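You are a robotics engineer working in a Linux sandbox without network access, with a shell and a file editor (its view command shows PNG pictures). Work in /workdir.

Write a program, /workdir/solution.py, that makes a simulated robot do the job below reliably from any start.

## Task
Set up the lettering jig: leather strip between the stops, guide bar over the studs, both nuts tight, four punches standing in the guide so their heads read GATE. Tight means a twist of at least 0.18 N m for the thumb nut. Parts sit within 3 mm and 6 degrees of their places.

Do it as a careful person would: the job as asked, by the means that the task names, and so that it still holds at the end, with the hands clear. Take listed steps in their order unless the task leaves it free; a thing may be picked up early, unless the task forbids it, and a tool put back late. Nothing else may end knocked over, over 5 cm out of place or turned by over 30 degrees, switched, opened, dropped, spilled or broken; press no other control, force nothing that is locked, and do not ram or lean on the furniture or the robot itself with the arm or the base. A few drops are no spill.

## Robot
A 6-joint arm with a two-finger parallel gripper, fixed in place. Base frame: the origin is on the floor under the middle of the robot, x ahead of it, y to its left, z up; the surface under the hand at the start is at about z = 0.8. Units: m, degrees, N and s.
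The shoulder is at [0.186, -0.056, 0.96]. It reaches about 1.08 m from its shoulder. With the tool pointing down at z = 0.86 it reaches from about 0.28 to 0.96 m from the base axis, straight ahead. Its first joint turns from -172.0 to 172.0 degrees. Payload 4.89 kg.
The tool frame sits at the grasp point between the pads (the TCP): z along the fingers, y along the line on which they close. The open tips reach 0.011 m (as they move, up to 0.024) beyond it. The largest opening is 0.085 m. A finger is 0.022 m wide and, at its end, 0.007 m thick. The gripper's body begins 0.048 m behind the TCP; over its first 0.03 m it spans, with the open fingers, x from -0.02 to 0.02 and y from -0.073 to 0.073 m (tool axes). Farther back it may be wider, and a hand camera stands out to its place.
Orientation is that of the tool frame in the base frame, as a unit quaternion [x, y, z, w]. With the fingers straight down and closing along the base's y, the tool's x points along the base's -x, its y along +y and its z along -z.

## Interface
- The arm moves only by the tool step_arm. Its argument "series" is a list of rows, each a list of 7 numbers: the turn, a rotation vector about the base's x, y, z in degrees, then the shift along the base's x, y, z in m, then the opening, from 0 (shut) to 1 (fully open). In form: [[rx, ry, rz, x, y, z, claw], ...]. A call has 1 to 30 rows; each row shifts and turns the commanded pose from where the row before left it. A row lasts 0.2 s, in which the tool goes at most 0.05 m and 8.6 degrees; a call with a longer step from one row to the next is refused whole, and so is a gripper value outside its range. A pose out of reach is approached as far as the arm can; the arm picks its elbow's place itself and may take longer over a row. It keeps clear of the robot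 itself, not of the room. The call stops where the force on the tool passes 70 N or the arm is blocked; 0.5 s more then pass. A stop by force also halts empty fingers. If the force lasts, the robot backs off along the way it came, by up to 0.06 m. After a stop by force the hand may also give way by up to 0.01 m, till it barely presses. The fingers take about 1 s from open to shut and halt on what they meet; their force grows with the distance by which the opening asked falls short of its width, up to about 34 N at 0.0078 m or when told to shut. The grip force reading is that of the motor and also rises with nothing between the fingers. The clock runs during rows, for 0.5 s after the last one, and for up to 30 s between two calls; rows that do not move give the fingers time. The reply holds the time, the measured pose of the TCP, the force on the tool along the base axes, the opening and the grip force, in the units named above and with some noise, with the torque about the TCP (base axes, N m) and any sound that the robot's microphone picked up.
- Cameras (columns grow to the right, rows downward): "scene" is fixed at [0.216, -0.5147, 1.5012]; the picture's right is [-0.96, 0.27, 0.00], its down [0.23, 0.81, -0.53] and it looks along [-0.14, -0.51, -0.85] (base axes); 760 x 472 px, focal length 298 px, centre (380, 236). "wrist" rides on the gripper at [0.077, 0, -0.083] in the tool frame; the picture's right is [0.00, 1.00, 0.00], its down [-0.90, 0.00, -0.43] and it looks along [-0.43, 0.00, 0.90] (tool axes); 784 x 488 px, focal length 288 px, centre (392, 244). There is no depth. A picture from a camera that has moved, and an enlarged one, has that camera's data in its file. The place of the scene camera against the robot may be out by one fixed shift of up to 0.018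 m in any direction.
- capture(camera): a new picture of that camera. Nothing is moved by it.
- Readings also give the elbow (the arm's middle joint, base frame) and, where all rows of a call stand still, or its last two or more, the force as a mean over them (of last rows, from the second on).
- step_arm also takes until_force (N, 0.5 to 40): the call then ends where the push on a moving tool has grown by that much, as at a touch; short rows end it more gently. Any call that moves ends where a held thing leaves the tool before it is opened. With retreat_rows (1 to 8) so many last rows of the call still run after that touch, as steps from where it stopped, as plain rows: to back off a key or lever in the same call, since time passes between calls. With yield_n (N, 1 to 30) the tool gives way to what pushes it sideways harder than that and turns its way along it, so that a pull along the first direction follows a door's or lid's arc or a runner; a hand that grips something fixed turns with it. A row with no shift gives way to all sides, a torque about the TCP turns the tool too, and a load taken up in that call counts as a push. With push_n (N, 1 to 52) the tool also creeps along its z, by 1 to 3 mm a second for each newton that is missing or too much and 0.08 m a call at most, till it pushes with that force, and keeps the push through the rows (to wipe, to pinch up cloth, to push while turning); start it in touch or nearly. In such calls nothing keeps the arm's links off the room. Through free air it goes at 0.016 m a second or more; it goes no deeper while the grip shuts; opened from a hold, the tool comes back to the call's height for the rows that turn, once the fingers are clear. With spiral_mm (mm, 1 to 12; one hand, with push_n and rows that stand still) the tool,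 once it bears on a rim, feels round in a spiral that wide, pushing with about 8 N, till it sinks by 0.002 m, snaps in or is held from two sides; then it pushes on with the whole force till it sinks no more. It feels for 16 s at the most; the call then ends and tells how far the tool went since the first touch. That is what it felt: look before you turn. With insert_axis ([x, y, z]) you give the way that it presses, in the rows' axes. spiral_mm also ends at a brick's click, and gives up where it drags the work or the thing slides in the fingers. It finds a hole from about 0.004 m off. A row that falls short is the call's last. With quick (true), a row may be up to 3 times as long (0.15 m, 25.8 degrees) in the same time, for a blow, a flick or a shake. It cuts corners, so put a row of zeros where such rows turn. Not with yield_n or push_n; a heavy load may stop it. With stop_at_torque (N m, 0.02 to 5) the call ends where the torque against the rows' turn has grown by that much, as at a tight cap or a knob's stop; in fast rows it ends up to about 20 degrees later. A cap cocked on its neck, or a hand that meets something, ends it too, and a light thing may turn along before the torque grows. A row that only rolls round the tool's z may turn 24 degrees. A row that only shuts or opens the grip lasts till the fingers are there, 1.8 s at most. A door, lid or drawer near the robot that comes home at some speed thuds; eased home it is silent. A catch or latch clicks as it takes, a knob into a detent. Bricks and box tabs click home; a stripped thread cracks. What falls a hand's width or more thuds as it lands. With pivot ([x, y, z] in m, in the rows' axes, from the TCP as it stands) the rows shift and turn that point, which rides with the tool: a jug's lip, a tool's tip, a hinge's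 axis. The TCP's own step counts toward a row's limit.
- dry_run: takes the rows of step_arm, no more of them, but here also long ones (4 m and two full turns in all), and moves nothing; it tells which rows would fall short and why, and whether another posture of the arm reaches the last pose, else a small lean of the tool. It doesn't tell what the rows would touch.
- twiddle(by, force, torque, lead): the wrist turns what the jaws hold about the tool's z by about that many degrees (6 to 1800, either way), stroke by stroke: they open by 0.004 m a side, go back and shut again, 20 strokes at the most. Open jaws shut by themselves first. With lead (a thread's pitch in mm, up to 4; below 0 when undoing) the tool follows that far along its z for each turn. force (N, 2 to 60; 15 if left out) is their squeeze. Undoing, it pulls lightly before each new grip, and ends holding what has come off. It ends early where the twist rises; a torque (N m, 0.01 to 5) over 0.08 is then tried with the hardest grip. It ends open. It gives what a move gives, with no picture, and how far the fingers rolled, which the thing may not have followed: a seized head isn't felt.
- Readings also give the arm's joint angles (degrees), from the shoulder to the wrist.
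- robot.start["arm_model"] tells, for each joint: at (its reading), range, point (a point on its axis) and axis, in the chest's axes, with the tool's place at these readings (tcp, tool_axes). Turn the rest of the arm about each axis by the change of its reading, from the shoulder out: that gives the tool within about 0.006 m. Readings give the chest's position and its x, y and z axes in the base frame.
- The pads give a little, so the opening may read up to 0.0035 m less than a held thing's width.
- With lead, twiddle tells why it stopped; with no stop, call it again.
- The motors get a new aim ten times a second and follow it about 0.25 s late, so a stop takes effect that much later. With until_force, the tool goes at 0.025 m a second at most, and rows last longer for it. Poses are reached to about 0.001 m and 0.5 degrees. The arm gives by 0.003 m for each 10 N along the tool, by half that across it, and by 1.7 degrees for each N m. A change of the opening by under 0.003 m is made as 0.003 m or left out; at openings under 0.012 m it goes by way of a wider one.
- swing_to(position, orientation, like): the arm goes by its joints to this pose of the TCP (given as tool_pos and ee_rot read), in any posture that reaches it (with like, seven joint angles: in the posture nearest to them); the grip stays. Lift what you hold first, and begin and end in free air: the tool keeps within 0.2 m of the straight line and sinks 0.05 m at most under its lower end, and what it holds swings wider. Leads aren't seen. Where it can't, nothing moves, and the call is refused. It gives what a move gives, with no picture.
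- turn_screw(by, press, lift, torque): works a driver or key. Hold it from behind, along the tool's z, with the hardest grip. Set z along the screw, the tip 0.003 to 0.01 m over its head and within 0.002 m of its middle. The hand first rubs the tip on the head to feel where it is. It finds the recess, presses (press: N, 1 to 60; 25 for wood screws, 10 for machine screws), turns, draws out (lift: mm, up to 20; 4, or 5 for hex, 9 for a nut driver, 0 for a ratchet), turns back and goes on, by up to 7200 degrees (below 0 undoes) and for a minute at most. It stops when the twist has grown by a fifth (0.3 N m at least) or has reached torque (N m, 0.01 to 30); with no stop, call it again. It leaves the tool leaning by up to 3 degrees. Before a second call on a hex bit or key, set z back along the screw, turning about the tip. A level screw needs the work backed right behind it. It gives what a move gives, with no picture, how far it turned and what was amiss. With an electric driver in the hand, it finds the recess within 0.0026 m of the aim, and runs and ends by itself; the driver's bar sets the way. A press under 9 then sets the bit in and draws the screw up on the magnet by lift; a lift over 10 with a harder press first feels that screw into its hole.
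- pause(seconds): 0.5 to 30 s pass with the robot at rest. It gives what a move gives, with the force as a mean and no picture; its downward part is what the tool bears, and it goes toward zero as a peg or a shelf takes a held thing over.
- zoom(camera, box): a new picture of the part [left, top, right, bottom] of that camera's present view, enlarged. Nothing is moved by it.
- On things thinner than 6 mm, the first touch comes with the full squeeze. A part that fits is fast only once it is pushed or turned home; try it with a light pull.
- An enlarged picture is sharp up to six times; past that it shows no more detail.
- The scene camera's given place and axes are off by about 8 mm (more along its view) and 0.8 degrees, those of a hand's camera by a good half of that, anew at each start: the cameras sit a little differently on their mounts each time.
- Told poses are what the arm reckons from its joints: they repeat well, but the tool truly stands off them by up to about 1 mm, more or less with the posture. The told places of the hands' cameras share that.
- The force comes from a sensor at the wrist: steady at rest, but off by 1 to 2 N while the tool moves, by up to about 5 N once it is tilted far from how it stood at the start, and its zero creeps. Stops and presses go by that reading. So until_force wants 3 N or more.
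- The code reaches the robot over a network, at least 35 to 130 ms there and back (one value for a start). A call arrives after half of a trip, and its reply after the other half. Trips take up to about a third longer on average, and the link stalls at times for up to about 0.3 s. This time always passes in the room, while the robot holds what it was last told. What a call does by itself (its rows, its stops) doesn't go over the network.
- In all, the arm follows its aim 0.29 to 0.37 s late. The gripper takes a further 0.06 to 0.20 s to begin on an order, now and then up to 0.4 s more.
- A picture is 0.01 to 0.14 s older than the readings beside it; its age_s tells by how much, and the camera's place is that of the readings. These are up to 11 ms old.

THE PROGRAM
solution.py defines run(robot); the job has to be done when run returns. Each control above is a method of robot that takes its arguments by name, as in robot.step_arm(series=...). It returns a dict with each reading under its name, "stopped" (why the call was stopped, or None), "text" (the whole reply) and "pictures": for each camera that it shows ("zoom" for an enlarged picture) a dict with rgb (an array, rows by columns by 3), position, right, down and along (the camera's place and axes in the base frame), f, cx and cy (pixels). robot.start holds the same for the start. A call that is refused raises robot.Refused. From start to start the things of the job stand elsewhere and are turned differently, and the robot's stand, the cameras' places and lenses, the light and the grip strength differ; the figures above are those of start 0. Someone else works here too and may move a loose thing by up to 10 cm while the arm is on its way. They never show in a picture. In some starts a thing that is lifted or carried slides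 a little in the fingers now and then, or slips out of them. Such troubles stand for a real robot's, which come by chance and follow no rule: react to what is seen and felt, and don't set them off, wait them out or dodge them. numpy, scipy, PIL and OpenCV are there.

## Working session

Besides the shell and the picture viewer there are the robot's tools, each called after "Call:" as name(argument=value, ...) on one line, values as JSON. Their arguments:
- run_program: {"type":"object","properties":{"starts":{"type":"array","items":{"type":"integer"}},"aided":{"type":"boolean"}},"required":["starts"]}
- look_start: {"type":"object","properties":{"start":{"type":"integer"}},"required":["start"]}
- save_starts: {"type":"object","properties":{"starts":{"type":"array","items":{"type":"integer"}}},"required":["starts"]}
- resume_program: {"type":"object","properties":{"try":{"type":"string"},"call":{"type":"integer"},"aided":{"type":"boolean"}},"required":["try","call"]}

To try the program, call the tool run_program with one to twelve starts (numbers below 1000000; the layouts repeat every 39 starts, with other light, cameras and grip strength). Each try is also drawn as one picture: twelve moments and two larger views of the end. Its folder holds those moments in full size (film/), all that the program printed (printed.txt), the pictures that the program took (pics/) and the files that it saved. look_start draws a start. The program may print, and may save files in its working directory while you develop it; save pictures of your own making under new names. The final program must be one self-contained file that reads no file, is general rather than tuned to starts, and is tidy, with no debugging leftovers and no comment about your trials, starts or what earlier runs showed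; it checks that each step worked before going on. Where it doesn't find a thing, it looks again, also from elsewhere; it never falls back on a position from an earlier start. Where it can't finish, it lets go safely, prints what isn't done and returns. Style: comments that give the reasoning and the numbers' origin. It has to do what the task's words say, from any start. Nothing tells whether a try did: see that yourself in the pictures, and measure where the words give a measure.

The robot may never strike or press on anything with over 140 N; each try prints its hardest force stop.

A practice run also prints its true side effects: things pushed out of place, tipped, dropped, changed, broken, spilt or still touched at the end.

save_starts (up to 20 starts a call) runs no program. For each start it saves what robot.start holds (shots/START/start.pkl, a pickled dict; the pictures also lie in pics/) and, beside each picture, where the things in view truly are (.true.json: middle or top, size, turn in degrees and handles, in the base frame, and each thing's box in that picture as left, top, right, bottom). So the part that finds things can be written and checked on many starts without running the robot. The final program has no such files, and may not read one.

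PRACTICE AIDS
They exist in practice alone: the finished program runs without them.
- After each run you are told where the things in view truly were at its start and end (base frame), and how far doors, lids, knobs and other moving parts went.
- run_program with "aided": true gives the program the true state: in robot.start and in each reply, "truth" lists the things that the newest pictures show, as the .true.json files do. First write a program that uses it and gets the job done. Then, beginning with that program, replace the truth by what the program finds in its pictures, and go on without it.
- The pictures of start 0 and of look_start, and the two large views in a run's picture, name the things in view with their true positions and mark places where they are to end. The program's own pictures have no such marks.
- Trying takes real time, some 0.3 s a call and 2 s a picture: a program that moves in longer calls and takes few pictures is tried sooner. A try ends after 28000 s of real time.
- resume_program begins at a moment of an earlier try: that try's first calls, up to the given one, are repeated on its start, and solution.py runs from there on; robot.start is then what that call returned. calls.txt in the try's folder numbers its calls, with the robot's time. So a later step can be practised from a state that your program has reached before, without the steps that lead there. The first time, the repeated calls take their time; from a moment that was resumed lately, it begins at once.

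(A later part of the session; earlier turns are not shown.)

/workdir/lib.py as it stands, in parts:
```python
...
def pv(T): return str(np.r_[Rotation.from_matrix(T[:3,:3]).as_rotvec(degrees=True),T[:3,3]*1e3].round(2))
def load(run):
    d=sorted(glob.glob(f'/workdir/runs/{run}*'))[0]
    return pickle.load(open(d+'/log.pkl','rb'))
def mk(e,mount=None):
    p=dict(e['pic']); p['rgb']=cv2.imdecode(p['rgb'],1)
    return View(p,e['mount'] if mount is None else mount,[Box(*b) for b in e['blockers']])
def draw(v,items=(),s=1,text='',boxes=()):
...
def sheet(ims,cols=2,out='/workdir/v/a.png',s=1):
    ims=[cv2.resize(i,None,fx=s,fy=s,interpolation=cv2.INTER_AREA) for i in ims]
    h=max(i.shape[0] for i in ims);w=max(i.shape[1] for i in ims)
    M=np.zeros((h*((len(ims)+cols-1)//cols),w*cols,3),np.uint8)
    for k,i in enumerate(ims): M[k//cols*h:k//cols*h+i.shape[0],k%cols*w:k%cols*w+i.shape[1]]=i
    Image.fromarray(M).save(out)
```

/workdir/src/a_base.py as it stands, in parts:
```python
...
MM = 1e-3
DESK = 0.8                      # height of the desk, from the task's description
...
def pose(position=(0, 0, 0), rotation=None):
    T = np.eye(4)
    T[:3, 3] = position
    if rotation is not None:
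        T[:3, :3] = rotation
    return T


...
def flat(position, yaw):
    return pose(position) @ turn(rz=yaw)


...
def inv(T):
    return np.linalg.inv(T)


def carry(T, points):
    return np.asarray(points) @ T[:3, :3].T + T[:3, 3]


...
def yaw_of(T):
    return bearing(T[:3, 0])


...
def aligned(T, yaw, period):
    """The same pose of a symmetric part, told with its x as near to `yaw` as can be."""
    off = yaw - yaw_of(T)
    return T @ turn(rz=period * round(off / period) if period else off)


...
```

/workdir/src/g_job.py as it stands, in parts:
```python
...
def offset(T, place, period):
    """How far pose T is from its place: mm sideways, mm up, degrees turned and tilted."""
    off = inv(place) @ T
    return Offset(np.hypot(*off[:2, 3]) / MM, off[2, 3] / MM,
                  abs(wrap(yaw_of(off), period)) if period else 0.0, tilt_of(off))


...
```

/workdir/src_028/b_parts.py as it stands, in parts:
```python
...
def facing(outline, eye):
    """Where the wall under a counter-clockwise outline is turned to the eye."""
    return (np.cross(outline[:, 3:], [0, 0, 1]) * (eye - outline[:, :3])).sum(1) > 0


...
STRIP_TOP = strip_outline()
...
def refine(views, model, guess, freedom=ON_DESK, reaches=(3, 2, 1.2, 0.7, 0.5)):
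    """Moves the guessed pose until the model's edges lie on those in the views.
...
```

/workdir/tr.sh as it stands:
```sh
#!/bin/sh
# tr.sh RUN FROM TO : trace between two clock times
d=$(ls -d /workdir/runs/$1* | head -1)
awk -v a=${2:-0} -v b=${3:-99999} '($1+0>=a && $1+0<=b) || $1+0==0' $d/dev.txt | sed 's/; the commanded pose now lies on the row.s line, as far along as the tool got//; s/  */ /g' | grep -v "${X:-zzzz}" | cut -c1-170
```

```bash
cd /workdir && cat src/g_job.py src/z_dev.py x_d.py x_e.py; cat ev.sh dr.sh tq.sh
```

```text
# ---------------------------------------------------------------- the job

NUT_SEAT = BAR_SEAT + BAR[2]    # mm over the desk; the thread takes some 6.5 mm above that
THREAD_START = NUT_SEAT + 6.5
PITCH = 1.1                     # mm, as the nuts sink
SNUG = 0.08                     # N m; a free nut runs at 0.03
TIGHT = 0.30                    # N m, well over the 0.18 asked, as the reading wavers by 0.05
STUDS = dict(zip(NUTS, (-STUD_X, STUD_X)))

STAGES = ("leather strip between the stops", "guide bar over the studs", "both nuts tight",
          "punches in the guide, reading GATE")

Offset = namedtuple("Offset", "aside up turned tilted")


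def offset(T, place, period):
    """How far pose T is from its place: mm sideways, mm up, degrees turned and tilted."""
    off = inv(place) @ T
    return Offset(np.hypot(*off[:2, 3]) / MM, off[2, 3] / MM,
                  abs(wrap(yaw_of(off), period)) if period else 0.0, tilt_of(off))


class Job(Handler):

    def __init__(self, robot):
        super().__init__(robot)
        self.reading = None     # the way in which the word runs, as a yaw
        self.order = WORD       # in which the punches go in
        self.started = set()    # nuts that have been turned on their studs
        self.tight = False
        self.stage = 0          # how many of the STAGES have been seen to be done

    def search(self, name):
        """Under the nuts the bar can only be on the jig. Punches mirror its blue and hide it."""
        if name == "bar" and self.started and "jig" in self.where:
            self.remember("bar", Seen(A_BAR, self.locate("jig").pose @ shift(z=BAR_SEAT * MM)))
        else:
            super().search(name)

    # -- what is done

    def by_the_jig(self, name):
        """Whether a part lies on or against the jig; only then is it measured anew."""
        for look in (self.where.get, self.locate):
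            if clearance(filled(bulk(look(name))), bulk(self.locate("jig"))[:1]).min() > 0.03:
                return False
        return True

    def off_seat(self, name, x, z):
        """The offset of a part from the place (mm) in the jig's frame."""
        seen, jig = self.locate(name), self.locate("jig").pose
        jig = flat((*jig[:2, 3], DESK), yaw_of(jig))
        return offset(seen.pose, jig @ shift(x * MM, 0, z * MM), seen.shape.period)

    def strip_is_laid(self):
        if not self.by_the_jig("strip"):
            return False
        # The pocket leaves it 1.5 mm all round; beyond that it rides on a stop.
        outline = carry(inv(self.locate("jig").pose) @ self.locate("strip").pose,
                        STRIP_TOP[:, :3] * MM) / MM
        over = (np.abs(outline[:, :2]).max(0) - STRIP[:2]).max()
        return over < 1.8 and self.off_seat("strip", 0, PLATE[2]).up < 1.2

    def bar_is_laid(self):
        if not self.by_the_jig("bar"):
            return False
        # Over a strip that rides on a stop it lies 1.5 mm higher and tilts by 4 degrees.
        off = self.off_seat("bar", 0, BAR_SEAT)
        level = self.stage >= 2 or (off.up < 1.2 and off.tilted < 2)
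        return level and off.aside < 2.5 and off.turned < 2

    def nut_height(self, name):
        """Mm between a nut and its seat on the bar; None if it is not on its stud."""
        if self.by_the_jig(name):
            off = self.off_seat(name, STUDS[name], NUT_SEAT)
            if off.aside < 3 and off.tilted < 10 and off.up < THREAD_START - NUT_SEAT + 2.5:
                return off.up
        return None

    def socket(self, letter):
        """A punch's place in the frame of the bar."""
        bar = self.where["bar"].pose
        return inv(bar) @ aligned(bar, self.reading, 180) @ shift(SOCKETS[WORD.index(letter)] * MM)

    def plan_word(self):
        """The jig has no front: the word is to run as the rack's letters do. It is begun at
        the end away from the camera, so that no standing punch hides the next one's foot."""
        bar = aligned(self.locate("bar").pose, yaw_of(self.locate(WORD[0]).pose), 180)
        grasp = self.choose_grasp(WORD[0], bar)
        self.reading = yaw_of(bar)
        self.order = WORD if grasp.tool[:3, 0] @ grasp.part[:3, 0] > 0 else WORD[::-1]

    def punch_stands(self, letter):
        if not self.by_the_jig(letter):
            return False
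        off = offset(self.locate(letter).pose, self.locate("bar").pose @ self.socket(letter), 360)
        # A label's height is seen to 2 mm only; but so deep in a socket, only the strip holds it.
        return off.aside < 2.5 and off.up < 4 and off.turned < 6 and off.tilted < 6

    def next_step(self):
        """The first step that the things, as they are seen now, still need."""
        for name in SHAPES:
            if name not in self.where:
                self.locate(name)
        if not self.started and not self.bar_is_laid():
            if self.by_the_jig("bar") and self.where["bar"].pose[2, 3] > DESK + 0.003:
                return self.set_aside, "bar"
            self.stage = int(self.strip_is_laid())
            return (self.lay_bar, "bar") if self.stage else (self.lay_strip, "strip")
        self.stage = 3 if self.tight else 2
        if not self.tight:
            for name in NUTS:
                height = self.nut_height(name)
                if height is None:
                    return self.start_nut, name
                if height > 2.8:
                    return self.run_down, name
            return self.tighten, "nuts"
        if self.reading is None:
            self.plan_word()
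        # A punch that has strayed onto the jig goes first: it may be in another's way.
        for letter in sorted(self.order, key=self.by_the_jig, reverse=True):
            if not self.punch_stands(letter):
                return self.stand_punch, letter
        self.stage = len(STAGES)
        return None

    # -- the steps

    def lay_strip(self, name):
        self.locate("jig")
        self.fetch(name)
        self.insert("jig", shift(z=PLATE[2] * MM), (STOP_TOP - PLATE[2]) * MM)

    def lay_bar(self, name):
        self.locate("jig")
        self.fetch(name)
        self.insert("jig", shift(z=BAR_SEAT * MM), (STUD_TOP - BAR_SEAT) * MM)

    def set_aside(self, name):
        self.take(name, self.choose_grasp(name))
        self.park()

    def start_nut(self, name):
        self.locate("jig")
        self.fetch(name)
        self.insert("jig", shift(STUDS[name] * MM, 0, THREAD_START * MM),
                    (STUD_TOP - THREAD_START) * MM)

    def turn_nut(self, name, degrees, torque):
        """Turns a nut on its stud; gives the twist that stopped it and the degrees rolled."""
        hand, grip = self.hand, GRIPS[A_NUT]
        middle = self.where[name].pose[:3, 3]
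        self.started.add(name)
        self.fresh -= {name, "jig", "bar"}
        # Strokes of 150 degrees from here keep the camera on the robot's side.
        tool = tool_on(flat(middle, yaw_for(middle, -75 * np.sign(degrees))), grip)
        if apart(hand.pose, tool) > 0.003 or hand.pose[2, 3] > tool[2, 3] + 0.005:
            self.reach_down(name, tool, (grip.width + 12) * MM)
        hand.move(tool)
        hand.settle(tool)
        twist, rolled = hand.twiddle(degrees, torque, PITCH * np.sign(degrees))
        if twist <= SNUG:       # on a tight nut the pads slip round
            sunk = np.sign(degrees) * rolled / 360 * PITCH * MM
            self.where[name] = Seen(A_NUT, shift(z=-sunk) @ self.where[name].pose)
        return twist, rolled

    def run_down(self, name):
        """Brings a nut to about a millimetre over the bar. The studs stand beyond the strip's
        ends, so one nut screwed home alone would rock the bar up at the other end."""
        left = (self.nut_height(name) - 1.3) / PITCH * 360
        while left > 30:
            twist, rolled = self.turn_nut(name, min(left, 900), TIGHT)
            if twist:
                raise Trouble(f"the {name} sticks on its way down")
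            left -= max(rolled, 60)

    def screw_to(self, name, torque):
        for _ in range(4):
            twist, _ = self.turn_nut(name, 720, torque)
            if twist >= min(torque, 0.23):
                return
        raise Trouble(f"the {name} does not come tight")

    def tighten(self, _):
        """The first nut to bear rocks the bar until the other stops it, and so ends too low
        by a sixth of that one's gap (their levers are 21 and 127 mm). Eased off by that
        much, it lets the other come down on a level bar; then both clamp alike."""
        first, second = NUTS
        self.screw_to(second, SNUG)
        self.turn_nut(second, -150, TIGHT)
        self.screw_to(first, SNUG)
        for name in (second, first) * 2:
            self.screw_to(name, TIGHT)
        self.tight = True

    def stand_punch(self, letter):
        bar = self.locate("bar").pose
        place = self.socket(letter)
        self.fetch(letter, bar @ place)
        self.insert("bar", place, BAR[2] * MM)
        self.fresh.discard("bar")

    # -- the whole

    def note_trouble(self, trouble):
        """Whatever went wrong may have moved anything."""
        self.fresh.clear()
        if isinstance(trouble, Slip):
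            if self.load:       # it fell somewhere under the hand
                self.lost[self.load] = middle_of(self.carried(self.hand.pose))
                del self.where[self.load]
                self.load = None
                self.hand.set_opening(self.width + 0.009)
        else:                   # nothing is set down on this spot again
            self.shunned += placed(pose((*self.hand.pose[:2, 3], DESK)), [block(10, 10, 1)])

    def advance(self):
        """Does the next thing that is needed; gives whether there was any."""
        if self.desk is None:
            self.find_bar()
            self.calibrate()
            self.survey()
        if self.load:
            self.park()
        step = self.next_step()
        if step:
            action, name = step
            action(name)
        return step is not None

    def do(self):
        """Works until the job is seen to be done, or the same trouble keeps coming back."""
        troubles = Counter()
        for _ in range(50):     # a smooth job takes 11 steps
            try:
                if not self.advance():
                    return
            except (Trouble, self.hand.robot.Refused) as trouble:
                print(f"trouble: {trouble}")
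                self.note_trouble(trouble)
                troubles[self.stage, str(trouble)] += 1
                if troubles[self.stage, str(trouble)] > (12 if isinstance(trouble, Slip) else 5):
                    return

    def withdraw(self):
        """Leaves the hand empty and clear. A load that finds no open place is let down
        where it is."""
        for release in (self.park, self.let_down):
            with suppress(Trouble, self.hand.robot.Refused):
                if self.load:
                    release()
        with suppress(Trouble, self.hand.robot.Refused):
            self.rise()


def run(robot):
    job = Job(robot)
    job.do()
    job.withdraw()
    if job.stage < len(STAGES):
        print("not done: " + "; ".join(STAGES[job.stage:]))

# ================= DEV =================
import pickle as _pk, traceback as _tb, functools as _ft
np.set_printoptions(suppress=True, linewidth=220, precision=2)
_LOG=[]; _F=open('dev.txt','w'); _H=[None]
def _d(*a): print(('%6.1f'%_H[0].reply['clock']) if _H[0] else '',*a,file=_F,flush=True)
def ps(T): return f"[{T[0,3]*1e3:.1f} {T[1,3]*1e3:.1f} {T[2,3]*1e3:.1f} y{yaw_of(T):.1f} t{tilt_of(T):.1f}]"
def pv(T): return str(np.r_[Rotation.from_matrix(T[:3,:3]).as_rotvec(degrees=True),T[:3,3]*1e3].round(1))
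def _wrap(owner,name,after=None,before=None):
    f=owner[name] if isinstance(owner,dict) else getattr(owner,name)
    @_ft.wraps(f)
    def g(*a,**k):
        if before: before(*a,**k)
        r=f(*a,**k)
        if after: after(r,*a,**k)
        return r
    if isinstance(owner,dict): owner[name]=g
    else: setattr(owner,name,g)
def _sn(s): return [k for k,v in globals().items() if v is s][0]
def _looked(v,self,*a,**k):
    pic=dict(position=v.told[:3,3],right=v.told[:3,0],down=v.told[:3,1],along=v.told[:3,2],f=v.f,cx=v.centre[0]+.5,cy=v.centre[1]+.5,rgb=cv2.imencode('.jpg',v.rgb.astype(np.uint8),[cv2.IMWRITE_JPEG_QUALITY,97,cv2.IMWRITE_JPEG_SAMPLING_FACTOR,cv2.IMWRITE_JPEG_SAMPLING_FACTOR_444])[1])
    _LOG.append(dict(tag=_tb.extract_stack()[-4].name,pic=pic,pose=self.pose,opening=self.opening,mount=self.mount,blockers=[tuple(b) for b in v.blockers],fits=[],truth=getattr(self,'truth',None)))
    v.idx=len(_LOG)-1
_wrap(Hand,'look',_looked)
def _noted(_,self,r):
    self.reply=r; _H[0]=self
    if 'out of reach' in r['text']: _d('   SHORT',r['text'].split('out of reach')[1].split('\n')[0][34:],ps(self.pose),r['joint angles'])
    if 'truth' in r: self.truth=r['truth']
    if self.stopped: _d('   stop:',self.stopped.replace('stopped in row ','r').replace('the force on the tool changed by as much as was asked','touch').split('; the commanded')[0][:110],ps(self.pose),r['force'],'w%.1f'%(self.opening*1e3))
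_wrap(Hand,'note',_noted)
_last=[None]
def _refined(f,views,model,guess,*a,**k):
    if _last[0] is None or f.support>_last[0].support: _last[0]=f
    for v in views:
        if hasattr(v,'idx'): _LOG[v.idx]['fits'].append((model.__name__,guess,f.pose,f.support,[tuple(b) for b in v.blockers]))
    if _tb.extract_stack()[-3].name in('insert','sight'): _d('  refit',[v.idx for v in views],model.__name__,pv(inv(guess)@f.pose),'s%.2f'%f.support,f.seen)
_wrap(globals(),'refine',_refined)
def _m0(*a,**k): _last[0]=None
def _measured(r,views,near,*a,**k):
    f=_last[0]; _d('  meas',[v.idx for v in views],_sn(near.shape),'OK' if r else 'NO',*(() if f is None else (ps(f.pose),'s%.2f'%f.support,f.seen,'d%.1f'%(apart(f.pose,near.pose)*1e3))))
_wrap(globals(),'measure',_measured,_m0)
_wrap(globals(),'fit_mount',lambda r,*a:_d('mount',pv(r[0]),'%.3f'%r[2]))
_wrap(globals(),'read_letter',lambda r,*a:_d('   letter',r[0],'%.0f'%yaw_of(r[1])))
_wrap(globals(),'offset',lambda r,*a:_d('  offset',np.array(r)))
_wrap(Handler,'check_load',lambda v,s:_d('  held',v.idx,pv(turn(rx=180)@s.held),[round(f[3],2) for f in _LOG[v.idx]['fits']][:1],max([round(f[3],2) for f in _LOG[v.idx]['fits']],default=0)))
_wrap(Handler,'take',lambda r,s,n,g:_d('  took',n,pv(turn(rx=180)@s.held),'w%.1f'%(s.hand.opening*1e3),np.array(posture(g.tool)[:3])*[1,1,1e3],'%.0f+%.0f l%.0f T%.0f'%(g.width*1e3,g.slack*1e3,180-tilt_of(g.tool),tilt_of(g.part)),'' if g.working else 'AUX'))
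_wrap(globals(),'measure_fallen',lambda r,v,s,T:(r or _tb.extract_stack()[-3].name=='inspect') and _d('  fallen',[x.idx for x in v],_sn(s),'OK' if r else 'NO',ps(_last[0].pose),'s%.2f'%_last[0].support,_last[0].seen),_m0)
for _n in ('park','find_head','set_down','let_go'): _wrap(Handler,_n,None,lambda s,*a,_n=_n:_d(' >',_n,*[ps(x) if isinstance(x,np.ndarray) else x for x in a],ps(s.carried(s.hand.pose).pose) if s.load else ''))
_wrap(Handler,'lower',lambda r,s,g,seat,e:_d('  lowered',r,'gap %.1f'%(s.gap(seat)*1e3),pv(inv(g)@s.hand.pose)),lambda s,g,seat,e:_d('  hover',pv(inv(g)@s.hand.pose)))
_wrap(Hand,'twiddle',lambda r,s,*a:_d('  twiddle',np.array(a),r,s.reply['strokes'],ps(s.pose),s.reply['joint angles'][-1]))
def _stepped(r,s,rows,**o):
    if 'push_n' in o: _d('   push:',s.reply['text'].replace('\n',' ')[-260:])
_wrap(Hand,'step',_stepped)
_wrap(Job,'next_step',lambda r,s:_d('==',*((r[0].__name__,r[1]) if r else ('DONE',))))
_wrap(Job,'note_trouble',None,lambda s,t:_d('!!',t,[f.name for f in _tb.extract_tb(t.__traceback__) if f.name!='g'][2:],ps(s.hand.pose)))
_wrap(Bench,'sightings',None,lambda s,n:_d(' search',n))
_wrap(Bench,'rummage',None,lambda s,n,p:_d(' rummage',n,p))
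def _loosetest(_,self,*a):
    h=self.hand
    for name in NUTS:
        mid=self.locate(name).pose[:3,3]; tool=tool_on(flat(mid,yaw_for(mid)),GRIPS[A_NUT])
        self.travel(tool); h.set_opening(.04); h.feel(tool); h.settle(tool); h.set_opening(0); out=[]
        for k in range(12):
            h.step([[0,0,4,0,0,0],[0]*6]); out.append('%.2f/%.0f'%(-h.reply['moment'][2],h.opening*1e4-260))
            if h.reply['moment'][2]<-0.25: break
        _d('  LOOSEN',name,'%.2f'%((mid[2]-0.837)*1e3),' '.join(out)); h.aim=h.pose; h.set_opening(.04)
        self.screw_to(name,TIGHT)
LOOSETEST=0
if LOOSETEST: _wrap(Job,'tighten',_loosetest)
_run=run
def run(robot):
    try: _run(robot)
    except Exception: _d(_tb.format_exc()); print("CRASH")
    finally: _pk.dump((_LOG,robot.start.get('truth')),open('log.pkl','wb'))

# practice harness: lets parts fall near the jig's edges, then the normal program has to recover
_ins=Handler.insert; _rng=[None]; _left={}; TMAX=1150; SCEN=0
class _Over(Exception): pass
def _insert(self,base,place,entry):
    h=self.hand; name=self.load
    if _rng[0] is None:
        rng=_rng[0]=np.random.default_rng(int(abs(self.where['jig'].pose[:2,3]).sum()*50)+int(h.wide.f*7))
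        if SCEN==0: _left.update(strip=5,bar=3)
        else: _left.update({'first nut':int(rng.random()<.5),'second nut':1,'A':int(rng.random()<.5),'T':1,'E':3})
    rng=_rng[0]
    if h.reply['clock']>TMAX: _left.clear()
    if _left.get(name,0)>0:
        _left[name]-=1; jig=self.where['jig'].pose
        goal=self.tool_for(self.where[base].pose@place); seen=self.carried(goal)
        y=rng.uniform(.028,.045) if name in('strip','bar') else rng.uniform(0.008,.04)
        p=carry(jig,[rng.uniform(-.1,.1),y*rng.choice([-1,1]),0]); m=middle_of(seen)
        goal=reachable(shift(*(p-m)[:2])@about(m,turn(rz=rng.normal()*rng.choice([3,15,40])))@goal,goal[:3,3])
        self.ferry(goal)
        if name in NUTS or (name=='bar' and rng.random()<.9):
            h.move(about(h.aim[:3,3],turn(*(h.aim[:3,0]*rng.choice([-1,1])*rng.uniform(25,45))))@shift(z=.012)@h.aim)
        _d('DROP',name); h.grip=min(1,(self.width+.015)/.085); h.step([np.zeros(6)]); h.set_opening(.085); self.width=.076
        raise Slip('drop')
    _ins(self,base,place,entry)
    if not any(_left.values()): raise _Over
Handler.insert=_insert
def _skip(self,name): self.started.add(name)
_nh=Job.nut_height
Job.nut_height=lambda s,n:(None if _nh(s,n) is None else 0)
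def _tight(s,_): s.tight=True; s.started|=set(NUTS)
Job.tighten=_tight
def _run(robot):
    job=Job(robot)
    try: job.do()
    except _Over: _d('== DONE test')
    job.withdraw()

def _run(robot):
    job=Job(robot); job.find_bar(); job.calibrate(); job.survey()
    for dy in (0,2.3,0,-2.3):
        try:
            job.locate('jig'); job.fetch('strip'); _ins(job,'jig',shift(0,dy*MM,PLATE[2]*MM),.0032)
            s=job.locate('strip'); job.locate('jig'); yaw=yaw_of(aligned(s.pose,yaw_for(top_of(s)),180))
            for a in (-75,75):
                y=yaw_for(top_of(s))+np.clip(wrap(yaw+a-yaw_for(top_of(s))),-160,160)
                job.face(top_of(s)+.05*heading(y),y,.18); job.look(corners(bulk(s),.018),'strip','jig'); _LOG[-1]['side']=(s.pose,job.where['jig'].pose)
        except Trouble as t: job.note_trouble(t)
    _rng[0]=np.random.default_rng(int(job.hand.wide.f*7)); _left.update(strip=4,bar=2)
    try:
        try: job.lay_strip('strip')
        except Trouble as t: job.note_trouble(t)
        job.do()
    except _Over: _d('== DONE test')
    job.withdraw()
#!/bin/sh
for d in /workdir/runs/$1_*; do echo "--- ${d##*start}"; grep '!!\|DONE\|SHORT\|Error\|search' $d/dev.txt | sed 's/  */ /g' | cut -c1-150 | head -${2:-14}; grep -i "not done\|CRASH" $d/printed.txt; done; date
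#!/bin/sh
# compact story of each drop
for d in /workdir/runs/$1_*; do echo "--- ${d##*start}"; python3 - $d <<'P'
import re,sys
out='';last=None
for l in open(sys.argv[1]+'/dev.txt'):
    w=l.split()
    if 'DROP' in l: out+=f"\n{w[0]} {w[2]}:"
    elif ('fallen' in l or 'meas' in l) and ' OK ' in l: last=re.search(r' ([\d.]+) y\S+ t([\d.]+)\]',l)
    elif 'rummage' in l: out+='r' if out[-1:]=='r' else ' r'
    elif 'push:' in l: out+=' D'
    elif '!!' in l and 'drop' not in l: out+=f" <{w[0]} {l.split('!! ')[1].split(' [')[0]}>"
    elif 'took' in l and out: out+=' '+(w[2] if w[2] not in out.split('\n')[-1] else '')+('p' if 'AUX' in l else 'W')+'('+re.search(r'T(\d+)',l.split(']')[-1])[1]+')'
    elif 'DONE' in l or 'Error' in l or 'SHORT' in l: out+=' '+' '.join(w)[:60]
print(out.strip())
P
done; date
#!/bin/sh
# terse trace
X="${X:-refit\|letter\|offset\|set_down\|rummage\|search\|hover}" /workdir/tr.sh "$@" | grep "^ *[0-9]" | awk '!(/fallen/ && p~/fallen/ && $3==q) && !(/stop:/ && p~/stop:/ && /touch/) {print} {p=$0;q=$3}' | sed 's/push: .*/push/; s/A_//; s/\[.[a-z_]*., .*.\] \[/[/' | cut -c1-135
```

```bash
cd /workdir && cat lib.py t50.py sh.py ed.py; ls runs | tail -15; nproc
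```

```text
import glob,os,pickle
from PIL import Image, ImageDraw
for f in sorted(glob.glob('/workdir/src/[a-y]_*.py')): exec(compile(open(f).read(),f,'exec'))
np.set_printoptions(suppress=True, linewidth=220, precision=2)
def ps(T): return f"[{T[0,3]*1e3:.1f} {T[1,3]*1e3:.1f} {T[2,3]*1e3:.1f} yaw {yaw_of(T):.2f} tilt {tilt_of(T):.2f}]"
def pv(T): return str(np.r_[Rotation.from_matrix(T[:3,:3]).as_rotvec(degrees=True),T[:3,3]*1e3].round(2))
def load(run):
    d=sorted(glob.glob(f'/workdir/runs/{run}*'))[0]
    return pickle.load(open(d+'/log.pkl','rb'))
def mk(e,mount=None):
    p=dict(e['pic']); p['rgb']=cv2.imdecode(p['rgb'],1)
    return View(p,e['mount'] if mount is None else mount,[Box(*b) for b in e['blockers']])
def draw(v,items=(),s=1,text='',boxes=()):
    im=cv2.resize(v.rgb.clip(0,255).astype(np.uint8),None,fx=s,fy=s,interpolation=cv2.INTER_CUBIC)
    cols=[(255,0,0),(0,255,0),(255,0,255),(0,255,255)]
    for k,(model,T) in enumerate(items):
        e=model(carry(inv(T),v.eye)/MM) if callable(model) else model; W=carry(T,e[:,:3]*MM); W=W[v.sees(W)]
        for a in v.project(W): cv2.circle(im,(int(round((a[0]+.5)*s-.5)),int(round((a[1]+.5)*s-.5))),1,cols[k%4],-1)
    for b in boxes:
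        c=np.array(list(itertools.product(*zip(b.lo,b.hi)))); h=cv2.convexHull((v.project(carry(b.pose,c))*s).clip(-5000,5000).astype(np.int32)); cv2.polylines(im,[h],True,(0,255,255),1)
    cv2.putText(im,text,(4,14),0,.45,(255,255,0),1)
    return im
def sheet(ims,cols=2,out='/workdir/v/a.png',s=1):
    ims=[cv2.resize(i,None,fx=s,fy=s,interpolation=cv2.INTER_AREA) for i in ims]
    h=max(i.shape[0] for i in ims);w=max(i.shape[1] for i in ims)
    M=np.zeros((h*((len(ims)+cols-1)//cols),w*cols,3),np.uint8)
    for k,i in enumerate(ims): M[k//cols*h:k//cols*h+i.shape[0],k%cols*w:k%cols*w+i.shape[1]]=i
    Image.fromarray(M).save(out)
from lib import *
rows=[]
for d in sorted(glob.glob('runs/02[789]*')):
    L,T0=pickle.load(open(d+'/log.pkl','rb')); groups={}; jig=None
    for i,e in enumerate(L):
        js=[f for f in e['fits'] if f[0]=='jig_edges' and e['tag']=='look_round']
        if js: jig=max(js,key=lambda f:f[3])[2]
        fs=[f for f in e['fits'] if f[0]=='strip_edges']
        if fs and e['tag']=='look_round': groups.setdefault(fs[0][2].tobytes(),[]).append((i,fs[0],jig))
    for g in groups.values():
        f,jig=g[0][1:]
        if len(g)!=2 or jig is None or apart(f[2],jig)>.005 or f[3]<.72: continue
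        t=[t['tilt'] for t in L[g[-1][0]]['truth'] or [] if t['name']=='leather strip']
        views=[]
        for i,f,_ in g: v=mk(L[i]); v.blockers=[Box(*b) for b in f[4]]; views.append(v)
        fit=refine(views,strip_edges,f[2],(5,5,5,10,10,8))
        place=flat((*jig[:2,3],DESK+.015),yaw_of(jig)); o=carry(inv(place)@fit.pose,STRIP_TOP[:,:3]*MM)/MM
        r=np.r_[offset(fit.pose,place,180),np.abs(o[:,:2]).max(0)-STRIP[:2],o[:,2].max()-4]
        if t and 1<t[0]<179 or r[3]>1.5: print(d[-11:],g[0][0],t,r)
        else: rows.append(r)
print(len(rows)); print(np.percentile(rows,[0,50,90,100],axis=0))
from lib import *
import sys
L,_=load(sys.argv[1]); ims=[]
for i in map(int,sys.argv[2:]):
    e=L[i]; v=mk(e); f=max(e['fits'],key=lambda f:f[3],default=None)
    if f: v.blockers=[Box(*b) for b in f[4]]
    ims.append(draw(v,[(globals()[f[0]],f[2])] if f and f[0] in globals() else [],1,str(i)+(' %.2f'%f[3] if f else '')))
sheet(ims,3 if len(ims)>4 else 2,s=0.7 if len(ims)>2 else 0.8)
def sub(p,pairs):
    p='/workdir/src/'+p; s=open(p).read()
    for a,b in pairs:
        assert s.count(a)==1,(p,a,s.count(a))
        s=s.replace(a,b)
    open(p,'w').write(s)
def between(p,a,b,new):
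    p='/workdir/src/'+p; s=open(p).read(); i=s.index(a); j=s.index(b,i) if b else len(s)
    open(p,'w').write(s[:i]+new+s[j:])
029_start10
029_start12
029_start24
029_start29
029_start4
029_start44
029_start56
029_start9
030_start10
030_start12
030_start24
030_start29
030_start54
030_start56
030_start57
2
```

```bash
cd /workdir && cat > t51.py <<'E'
from lib import *
S=[]
for d in sorted(glob.glob('runs/030*')):
    L,T0=pickle.load(open(d+'/log.pkl','rb'))
    idx=[i for i,e in enumerate(L) if 'side' in e]
    for a,b in zip(idx[::2],idx[1::2]):
        t=[t for t in L[b]['truth'] or [] if t['name']=='leather strip']
        # the two inspect views before
        prev=[i for i in range(a) if any(f[0]=='strip_edges' for f in L[i]['fits'])][-2:]
        S.append((d[-11:],[L[i] for i in prev+[a,b]],t[0] if t else None))
        s,j=L[a]['side']
        print(d[-11:],prev,a,b,t and t[0]['tilt'],t and t[0].get('middle',t[0].get('top')),pv(inv(flat((*j[:2,3],DESK+.015),yaw_of(j)))@aligned(s,yaw_of(j),180)))
pickle.dump(S,open('/tmp/side.pkl','wb'))
E
python3 t51.py
```

```text
030_start10 [38, 39] 42 43 6 None [ 1.72  0.32  0.17 -0.11  3.22  1.03]
030_start10 [45, 46] 49 50 0 None [ 0.24  1.19 -0.07  0.11 -0.17  0.2 ]
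030_start10 [52, 53] 56 57 6 None [-1.7   1.98 -0.13 -0.58 -2.34  2.26]
030_start12 [22, 23] 26 27 0 None [-0.44  0.76 -0.02  0.91  0.23  0.35]
030_start12 [29, 30] 33 34 6 None [ 1.09  0.26 -0.1   0.15  2.56  1.25]
030_start12 [36, 37] 40 41 0 None [-0.78  0.24  0.16  0.27  0.75 -0.26]
030_start12 [43, 44] 47 48 6 None [-0.96  0.48  0.21  1.21 -2.46  1.18]
030_start24 [22, 23] 26 27 0 None [-0.12  0.34  0.1  -0.07  0.09  0.3 ]
030_start24 [36, 37] 40 41 0 None [-0.07  0.52  0.02 -0.29 -0.6   0.44]
030_start24 [43, 44] 47 48 6 None [-1.84  0.15 -0.19 -0.81 -2.35  1.37]
030_start29 [22, 23] 26 27 0 None [-0.51  0.21 -0.1   0.72  0.13  0.05]
030_start29 [29, 30] 33 34 6 None [ 1.97  0.04  0.19 -0.15  2.66  0.98]
030_start29 [36, 37] 40 41 0 None [-0.32  0.5   0.16 -0.06  0.18 -0.17]
030_start29 [43, 44] 47 48 6 None [-1.8  -0.   -0.47  0.35 -2.98  0.94]
030_start54 [22, 23] 26 27 0 None [ 0.27  0.63 -0.05  0.17  0.54  0.34]
030_start54 [29, 30] 33 34 6 None [ 0.78 -0.17  0.2   0.15  2.55  1.71]
030_start54 [36, 37] 40 41 0 None [ 0.4   0.51 -0.31  0.13 -0.07  0.23]
030_start54 [43, 44] 47 48 6 None [-1.86 -0.41 -0.13  0.05 -2.76  1.27]
030_start56 [22, 23] 26 27 0 None [-0.36  0.5  -0.11  0.23  0.01  0.28]
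030_start56 [29, 30] 33 34 6 None [ 1.2   0.25 -0.08  0.26  3.09  1.75]
030_start56 [36, 37] 40 41 0 None [-0.18 -0.5   0.14  0.5   0.27  0.3 ]
030_start56 [43, 44] 47 48 6 None [-1.2   0.37 -0.01 -0.06 -2.34  1.59]
030_start57 [22, 23] 26 27 0 None [-0.53  0.19  0.08  0.45 -0.02 -0.33]
030_start57 [29, 30] 33 34 6 None [ 1.69 -0.09 -0.48  0.55  2.61  0.83]
030_start57 [36, 37] 40 41 0 None [-0.2   0.13 -0.26 -0.11 -0.26 -0.11]
030_start57 [43, 44] 47 48 6 None [-1.56 -0.05  0.25  0.39 -2.58  0.9 ]
```

```bash
cd /workdir && cat > t52.py <<'E'
from lib import *
S=pickle.load(open('/tmp/side.pkl','rb'))
ims=[]
for k in (3,4):
    n,E,t=S[k]
    for e in E[2:]:
        v=mk(e); s,j=e['side']
        ims.append(draw(v,[(strip_edges,s)],1,f"{n} {t['tilt']}"))
sheet(ims,2)
E
python3 t52.py
```

```text
(no output)
```

View /workdir/v/a.png

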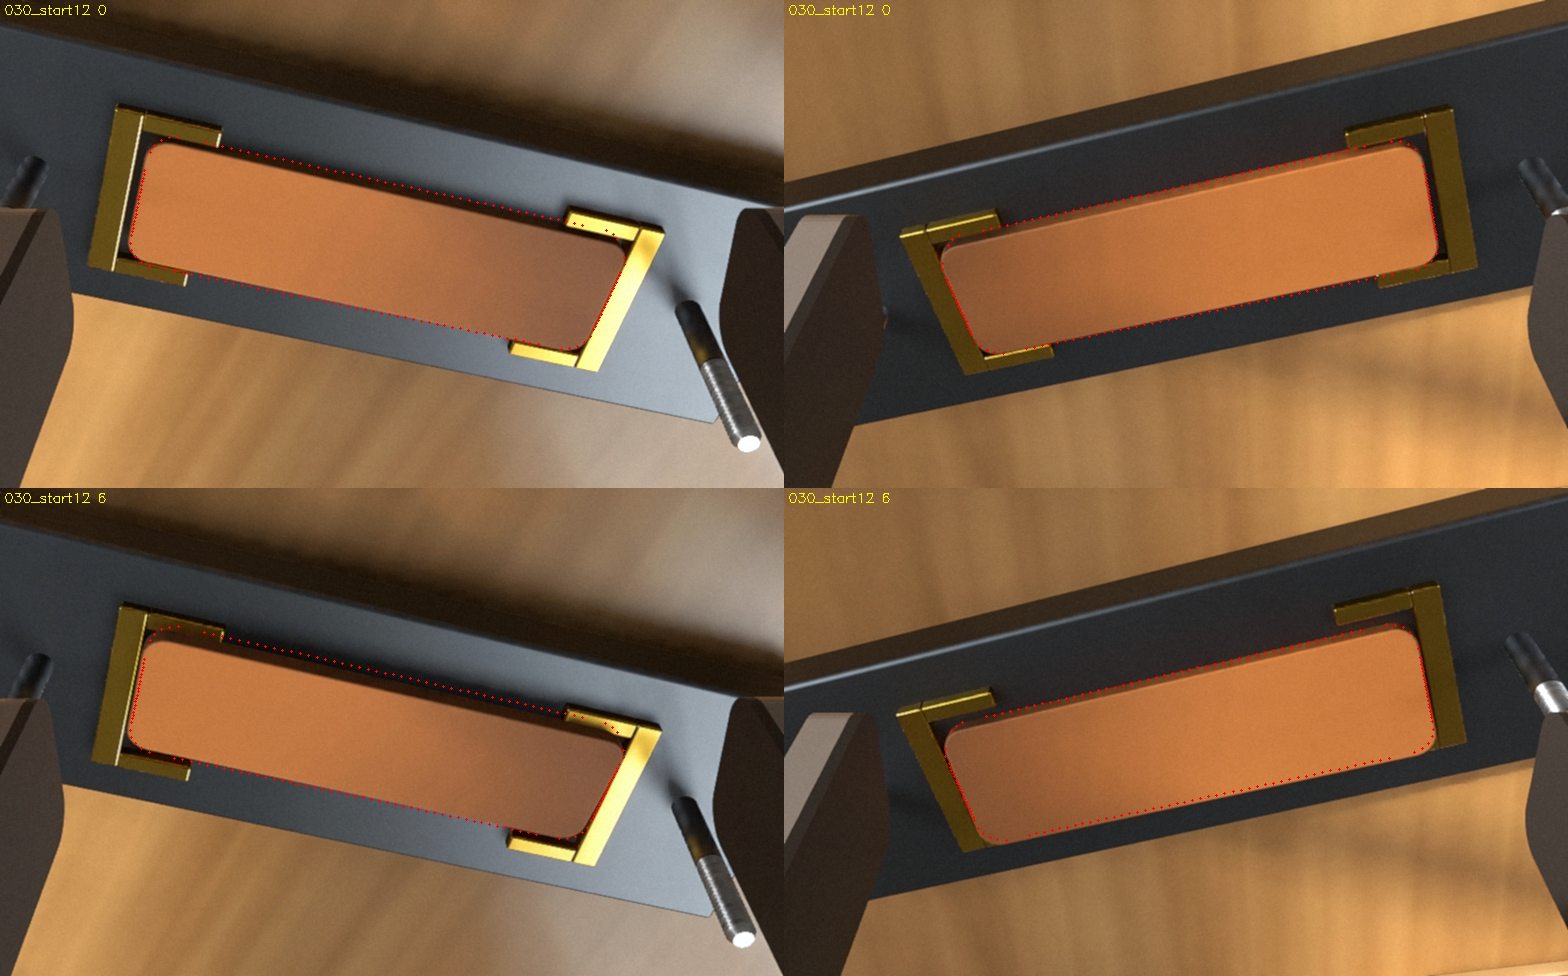

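```bash
cd /workdir && cat > t53.py <<'E'
from lib import *
S=pickle.load(open('/tmp/side.pkl','rb'))
def far(eye): return STRIP_TOP[~facing(STRIP_TOP,eye)]
def top(eye): return STRIP_TOP
for n,E,t in sorted(S,key=lambda s:s[2]['tilt']):
    V=[mk(e) for e in E]; s,j=E[2]['side']
    place=flat((*j[:2,3],DESK+.015),yaw_of(j)); s=aligned(s,yaw_of(j),180)
    out=f"{n} {t['tilt']}"
    for views,model in ((V[2:],strip_edges),(V[2:],top),(V[1:],strip_edges)):
        f=refine(views,model,s,(5,5,5,10,10,8))
        o=carry(inv(place)@f.pose,STRIP_TOP[:,:3]*MM)/MM
        off=offset(f.pose,place,180)
        out+=' | up %4.1f tilt %3.1f hi %4.1f s%.2f'%(o[:,2].mean()-4,off.tilted,o[:,2].max()-4,f.support)
    f=refine(V[2:],jig_edges,j,(0,0,5,10,10,8)); out+=' jig %.1f'%((f.pose[2,3]-DESK)*1e3)
    print(out)
E
python3 t53.py
```

```text
030_start10 0 | up  0.1 tilt 1.1 hi  0.6 s0.94 | up -0.2 tilt 0.1 hi -0.2 s0.97 | up -0.0 tilt 0.4 hi  0.2 s0.95 jig -0.4
030_start12 0 | up  0.2 tilt 0.4 hi  0.5 s0.95 | up -0.1 tilt 0.3 hi -0.0 s0.98 | up  0.0 tilt 0.4 hi  0.3 s0.97 jig -0.3
030_start12 0 | up  0.1 tilt 0.2 hi  0.2 s0.94 | up  0.1 tilt 0.3 hi  0.2 s0.98 | up  0.1 tilt 0.7 hi  0.3 s0.96 jig -0.1
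030_start24 0 | up -0.1 tilt 0.3 hi  0.1 s0.95 | up -0.2 tilt 0.6 hi  0.0 s0.97 | up -0.1 tilt 0.5 hi  0.1 s0.96 jig -0.5
030_start24 0 | up  0.1 tilt 0.7 hi  0.6 s0.96 | up -0.1 tilt 0.5 hi  0.1 s0.97 | up  0.1 tilt 0.3 hi  0.4 s0.96 jig -0.3
030_start29 0 | up -0.2 tilt 0.2 hi -0.0 s0.95 | up -0.3 tilt 0.3 hi -0.2 s0.97 | up -0.1 tilt 0.8 hi  0.4 s0.96 jig -0.5
030_start29 0 | up  0.0 tilt 0.5 hi  0.4 s0.95 | up -0.2 tilt 0.3 hi -0.1 s0.97 | up -0.1 tilt 0.3 hi  0.1 s0.96 jig -0.4
030_start54 0 | up  0.3 tilt 0.0 hi  0.3 s0.94 | up -0.1 tilt 0.6 hi  0.2 s0.97 | up  0.3 tilt 0.5 hi  0.4 s0.94 jig -0.4
030_start54 0 | up  0.5 tilt 0.6 hi  0.9 s0.93 | up  0.2 tilt 0.6 hi  0.5 s0.96 | up  0.3 tilt 1.0 hi  0.7 s0.93 jig -0.0
030_start56 0 | up  0.8 tilt 0.8 hi  1.3 s0.95 | up  0.2 tilt 0.3 hi  0.4 s0.97 | up  0.8 tilt 1.4 hi  1.5 s0.94 jig 0.0
030_start56 0 | up  0.9 tilt 0.5 hi  1.3 s0.94 | up  0.5 tilt 0.4 hi  0.6 s0.97 | up  1.2 tilt 1.7 hi  1.7 s0.94 jig 0.2
030_start57 0 | up  0.1 tilt 0.3 hi  0.3 s0.96 | up -0.1 tilt 0.4 hi  0.1 s0.98 | up  0.1 tilt 0.1 hi  0.2 s0.96 jig -0.2
030_start57 0 | up -0.1 tilt 0.2 hi  0.1 s0.97 | up -0.2 tilt 0.4 hi -0.1 s0.98 | up  0.0 tilt 0.3 hi  0.3 s0.97 jig -0.3
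030_start10 6 | up  1.3 tilt 1.5 hi  1.7 s0.86 | up  1.3 tilt 0.1 hi  1.4 s0.85 | up  1.5 tilt 5.0 hi  3.0 s0.96 jig -0.3
030_start10 6 | up  2.7 tilt 7.0 hi  5.8 s0.97 | up  2.6 tilt 6.1 hi  5.4 s0.97 | up  3.0 tilt 7.0 hi  6.1 s0.97 jig -0.4
030_start12 6 | up  1.8 tilt 6.2 hi  3.5 s0.96 | up  1.7 tilt 6.0 hi  3.3 s0.98 | up  1.7 tilt 6.3 hi  3.5 s0.97 jig -0.1
030_start12 6 | up  1.4 tilt 1.8 hi  2.0 s0.87 | up  1.4 tilt 0.1 hi  1.5 s0.86 | up  1.6 tilt 6.7 hi  3.7 s0.96 jig -0.2
030_start24 6 | up  1.5 tilt 6.3 hi  3.4 s0.96 | up  1.3 tilt 0.6 hi  1.6 s0.85 | up  1.8 tilt 6.4 hi  3.7 s0.97 jig -0.3
030_start29 6 | up  1.6 tilt 6.4 hi  3.4 s0.96 | up  1.4 tilt 6.2 hi  3.1 s0.97 | up  1.4 tilt 6.5 hi  3.2 s0.97 jig -0.4
030_start29 6 | up  2.4 tilt 3.0 hi  4.5 s0.85 | up  1.4 tilt 5.4 hi  3.0 s0.96 | up  1.7 tilt 6.5 hi  3.6 s0.96 jig -0.4
030_start54 6 | up  1.6 tilt 2.4 hi  2.5 s0.85 | up  1.6 tilt 0.5 hi  1.9 s0.84 | up  1.8 tilt 5.7 hi  3.5 s0.95 jig -0.1
030_start54 6 | up  1.9 tilt 6.6 hi  3.8 s0.95 | up  1.8 tilt 6.4 hi  3.7 s0.96 | up  2.1 tilt 6.8 hi  4.1 s0.95 jig -0.0
030_start56 6 | up  1.6 tilt 1.2 hi  2.1 s0.87 | up  1.8 tilt 6.2 hi  3.6 s0.96 | up  1.8 tilt 7.2 hi  3.8 s0.95 jig 0.0
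030_start56 6 | up  1.6 tilt 2.1 hi  2.2 s0.88 | up  1.7 tilt 5.3 hi  3.3 s0.96 | up  1.7 tilt 4.1 hi  3.0 s0.95 jig -0.0
030_start57 6 | up  1.4 tilt 6.3 hi  3.2 s0.97 | up  1.4 tilt 6.3 hi  3.0 s0.97 | up  1.3 tilt 6.6 hi  3.1 s0.98 jig -0.4
030_start57 6 | up  2.4 tilt 3.2 hi  4.8 s0.84 | up  1.3 tilt 5.2 hi  2.7 s0.97 | up  1.3 tilt 5.0 hi  2.7 s0.97 jig -0.4
```

```bash
cd /workdir && ./tr.sh 030_start12 195 225 | cut -c1-200; grep -h "passed\|70 N" runs/0[23]*/dev.txt | cut -c1-200 | head -20; grep -l "70 N" runs/0[23]*/dev.txt
```

```text
 214.2 stop: r1: the force on the tool passed its limit at 70 N (the readings are from after the stop) [567.7 -361.8 842.7 y112.8 t179.7] [-0.8, 0.4, 2.5] w0.0
 215.7 !! the fingers closed to 0 mm ['fetch', 'take'] [567.0 -361.9 842.2 y112.8 t179.7]
 222.8 meas [49, 50] A_JIG OK [571.1 -359.4 799.6 y-67.4 t0.0] s0.91 615 d0.9
 378.1    stop: r6: the force on the tool passed its limit at 117 N (the readings are from after the stop) [508.0 -783.3 932.2 y-159.3 t175.3] [-0.2, 0.3, -0.1] w85.1
 378.1 !! the arm was stopped (stopped in row 6: the force on the tool passed its limit at 117 N (the readings are from after the stop); the commanded pose is now the measured one) ['start_nut', 'fetc
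 405.5    stop: r6: the force on the tool passed its limit at 70 N (the readings are from after the stop) [505.2 -780.4 924.6 y-158.4 t176.4] [-0.2, 0.1, -0.1] w85.1
 405.5 !! the arm was stopped (stopped in row 6: the force on the tool passed its limit at 70 N (the readings are from after the stop); the commanded pose is now the measured one) ['start_nut', 'fetch
 306.7    stop: r3: the force on the tool passed its limit at 70 N (the readings are from after the stop) [268.0 675.3 832.2 y-120.8 t179.6] [-0.3, 0.2, 0.4] w4.7
 306.7    push: 601] chest axes: [[1.0, 0.0, 0.0], [0.0, 1.0, 0.0001], [0.0, -0.0001, 1.0]] stops so far: 1, the hardest at 70 N stopped in row 3: the force on the tool passed its limit at 70 N (the r
 361.6    push: , 82.6, 123.0, 90.1, 9.6] elbow: [0.172, 0.252, 1.283] joints allow a turn about the tool's z of: [160.0, -180.0] chest position: [0.0, -0.0001, 0.9601] chest axes: [[1.0, 0.0, 0.0], [
 214.2    stop: r1: the force on the tool passed its limit at 70 N (the readings are from after the stop) [567.7 -361.8 842.7 y112.8 t179.7] [-0.8, 0.4, 2.5] w0.0
runs/028_start9/dev.txt
runs/029_start56/dev.txt
runs/030_start12/dev.txt
```

```bash
cd /workdir && grep -n "" runs/030_start12/calls.txt | awk '{print}' | sed -n 1,3p | cut -c1-200; grep " 21[0-6]\.\| 20[89]\." runs/030_start12/calls.txt | cut -c1-260 | head; ./tr.sh 029_start56 280 365 | cut -c1-170 | head -40; grep -o "hardest[^\n]\{0,30\}" runs/029_start56/dev.txt | sort | uniq -c
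```

```text
1:1 2.4 s step_arm
2:2 2.5 s capture
3:3 3.1 s zoom
146 210.2 s step_arm
147 211.3 s step_arm
148 212.8 s step_arm
149 214.2 s step_arm
150 215.7 s step_arm
 284.9 fallen [71, 72, 73] A_STRIP OK [278.6 669.8 808.2 y58.5 t26.4] s0.87 450
 305.5 stop: r12: touch [270.1 674.5 832.8 y-120.8 t179.6] [0.2, 0.5, 0.3] w0.0
 306.7 stop: r3: the force on the tool passed its limit at 70 N (the readings are from after the stop) [268.0 675.3 832.2 y-120.8 t179.6] [-0.3, 0.2, 0.4] w4.7
 306.7 push: 601] chest axes: [[1.0, 0.0, 0.0], [0.0, 1.0, 0.0001], [0.0, -0.0001, 1.0]] stops so far: 1, the hardest at 70 N stopped in row 3: the force on the tool pass
 314.7 meas [77, 78] A_STRIP NO [256.0 685.5 801.6 y54.9 t0.6] s0.23 300 d14.5
 314.7 search strip
 314.7 rummage strip [0.24 0.69 0.8 ]
 324.4 fallen [79, 80, 81] A_STRIP OK [281.7 668.3 807.9 y-125.0 t32.1] s0.93 450
 324.4 fallen [79, 80, 81] A_STRIP OK [280.1 669.3 810.1 y-124.4 t16.3] s0.82 378
 324.4 fallen [79, 80, 81] A_STRIP OK [279.8 669.4 810.6 y56.8 t16.4] s0.81 403
 324.4 fallen [79, 80, 81] A_STRIP OK [279.6 669.6 810.8 y-124.1 t13.7] s0.80 388
 335.4 fallen [82, 83, 84] A_STRIP OK [281.1 668.3 807.7 y-125.0 t32.0] s0.86 450
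 356.7 stop: r12: touch [275.4 672.5 834.0 y-125.0 t179.8] [-0.4, 0.6, 0.3] w0.0
 361.6 push: , 82.6, 123.0, 90.1, 9.6] elbow: [0.172, 0.252, 1.283] joints allow a turn about the tool's z of: [160.0, -180.0] chest position: [0.0, -0.0001, 0.9601] ches
      1 hardest at 70 N
      1 hardest at 70 N stopped i
```

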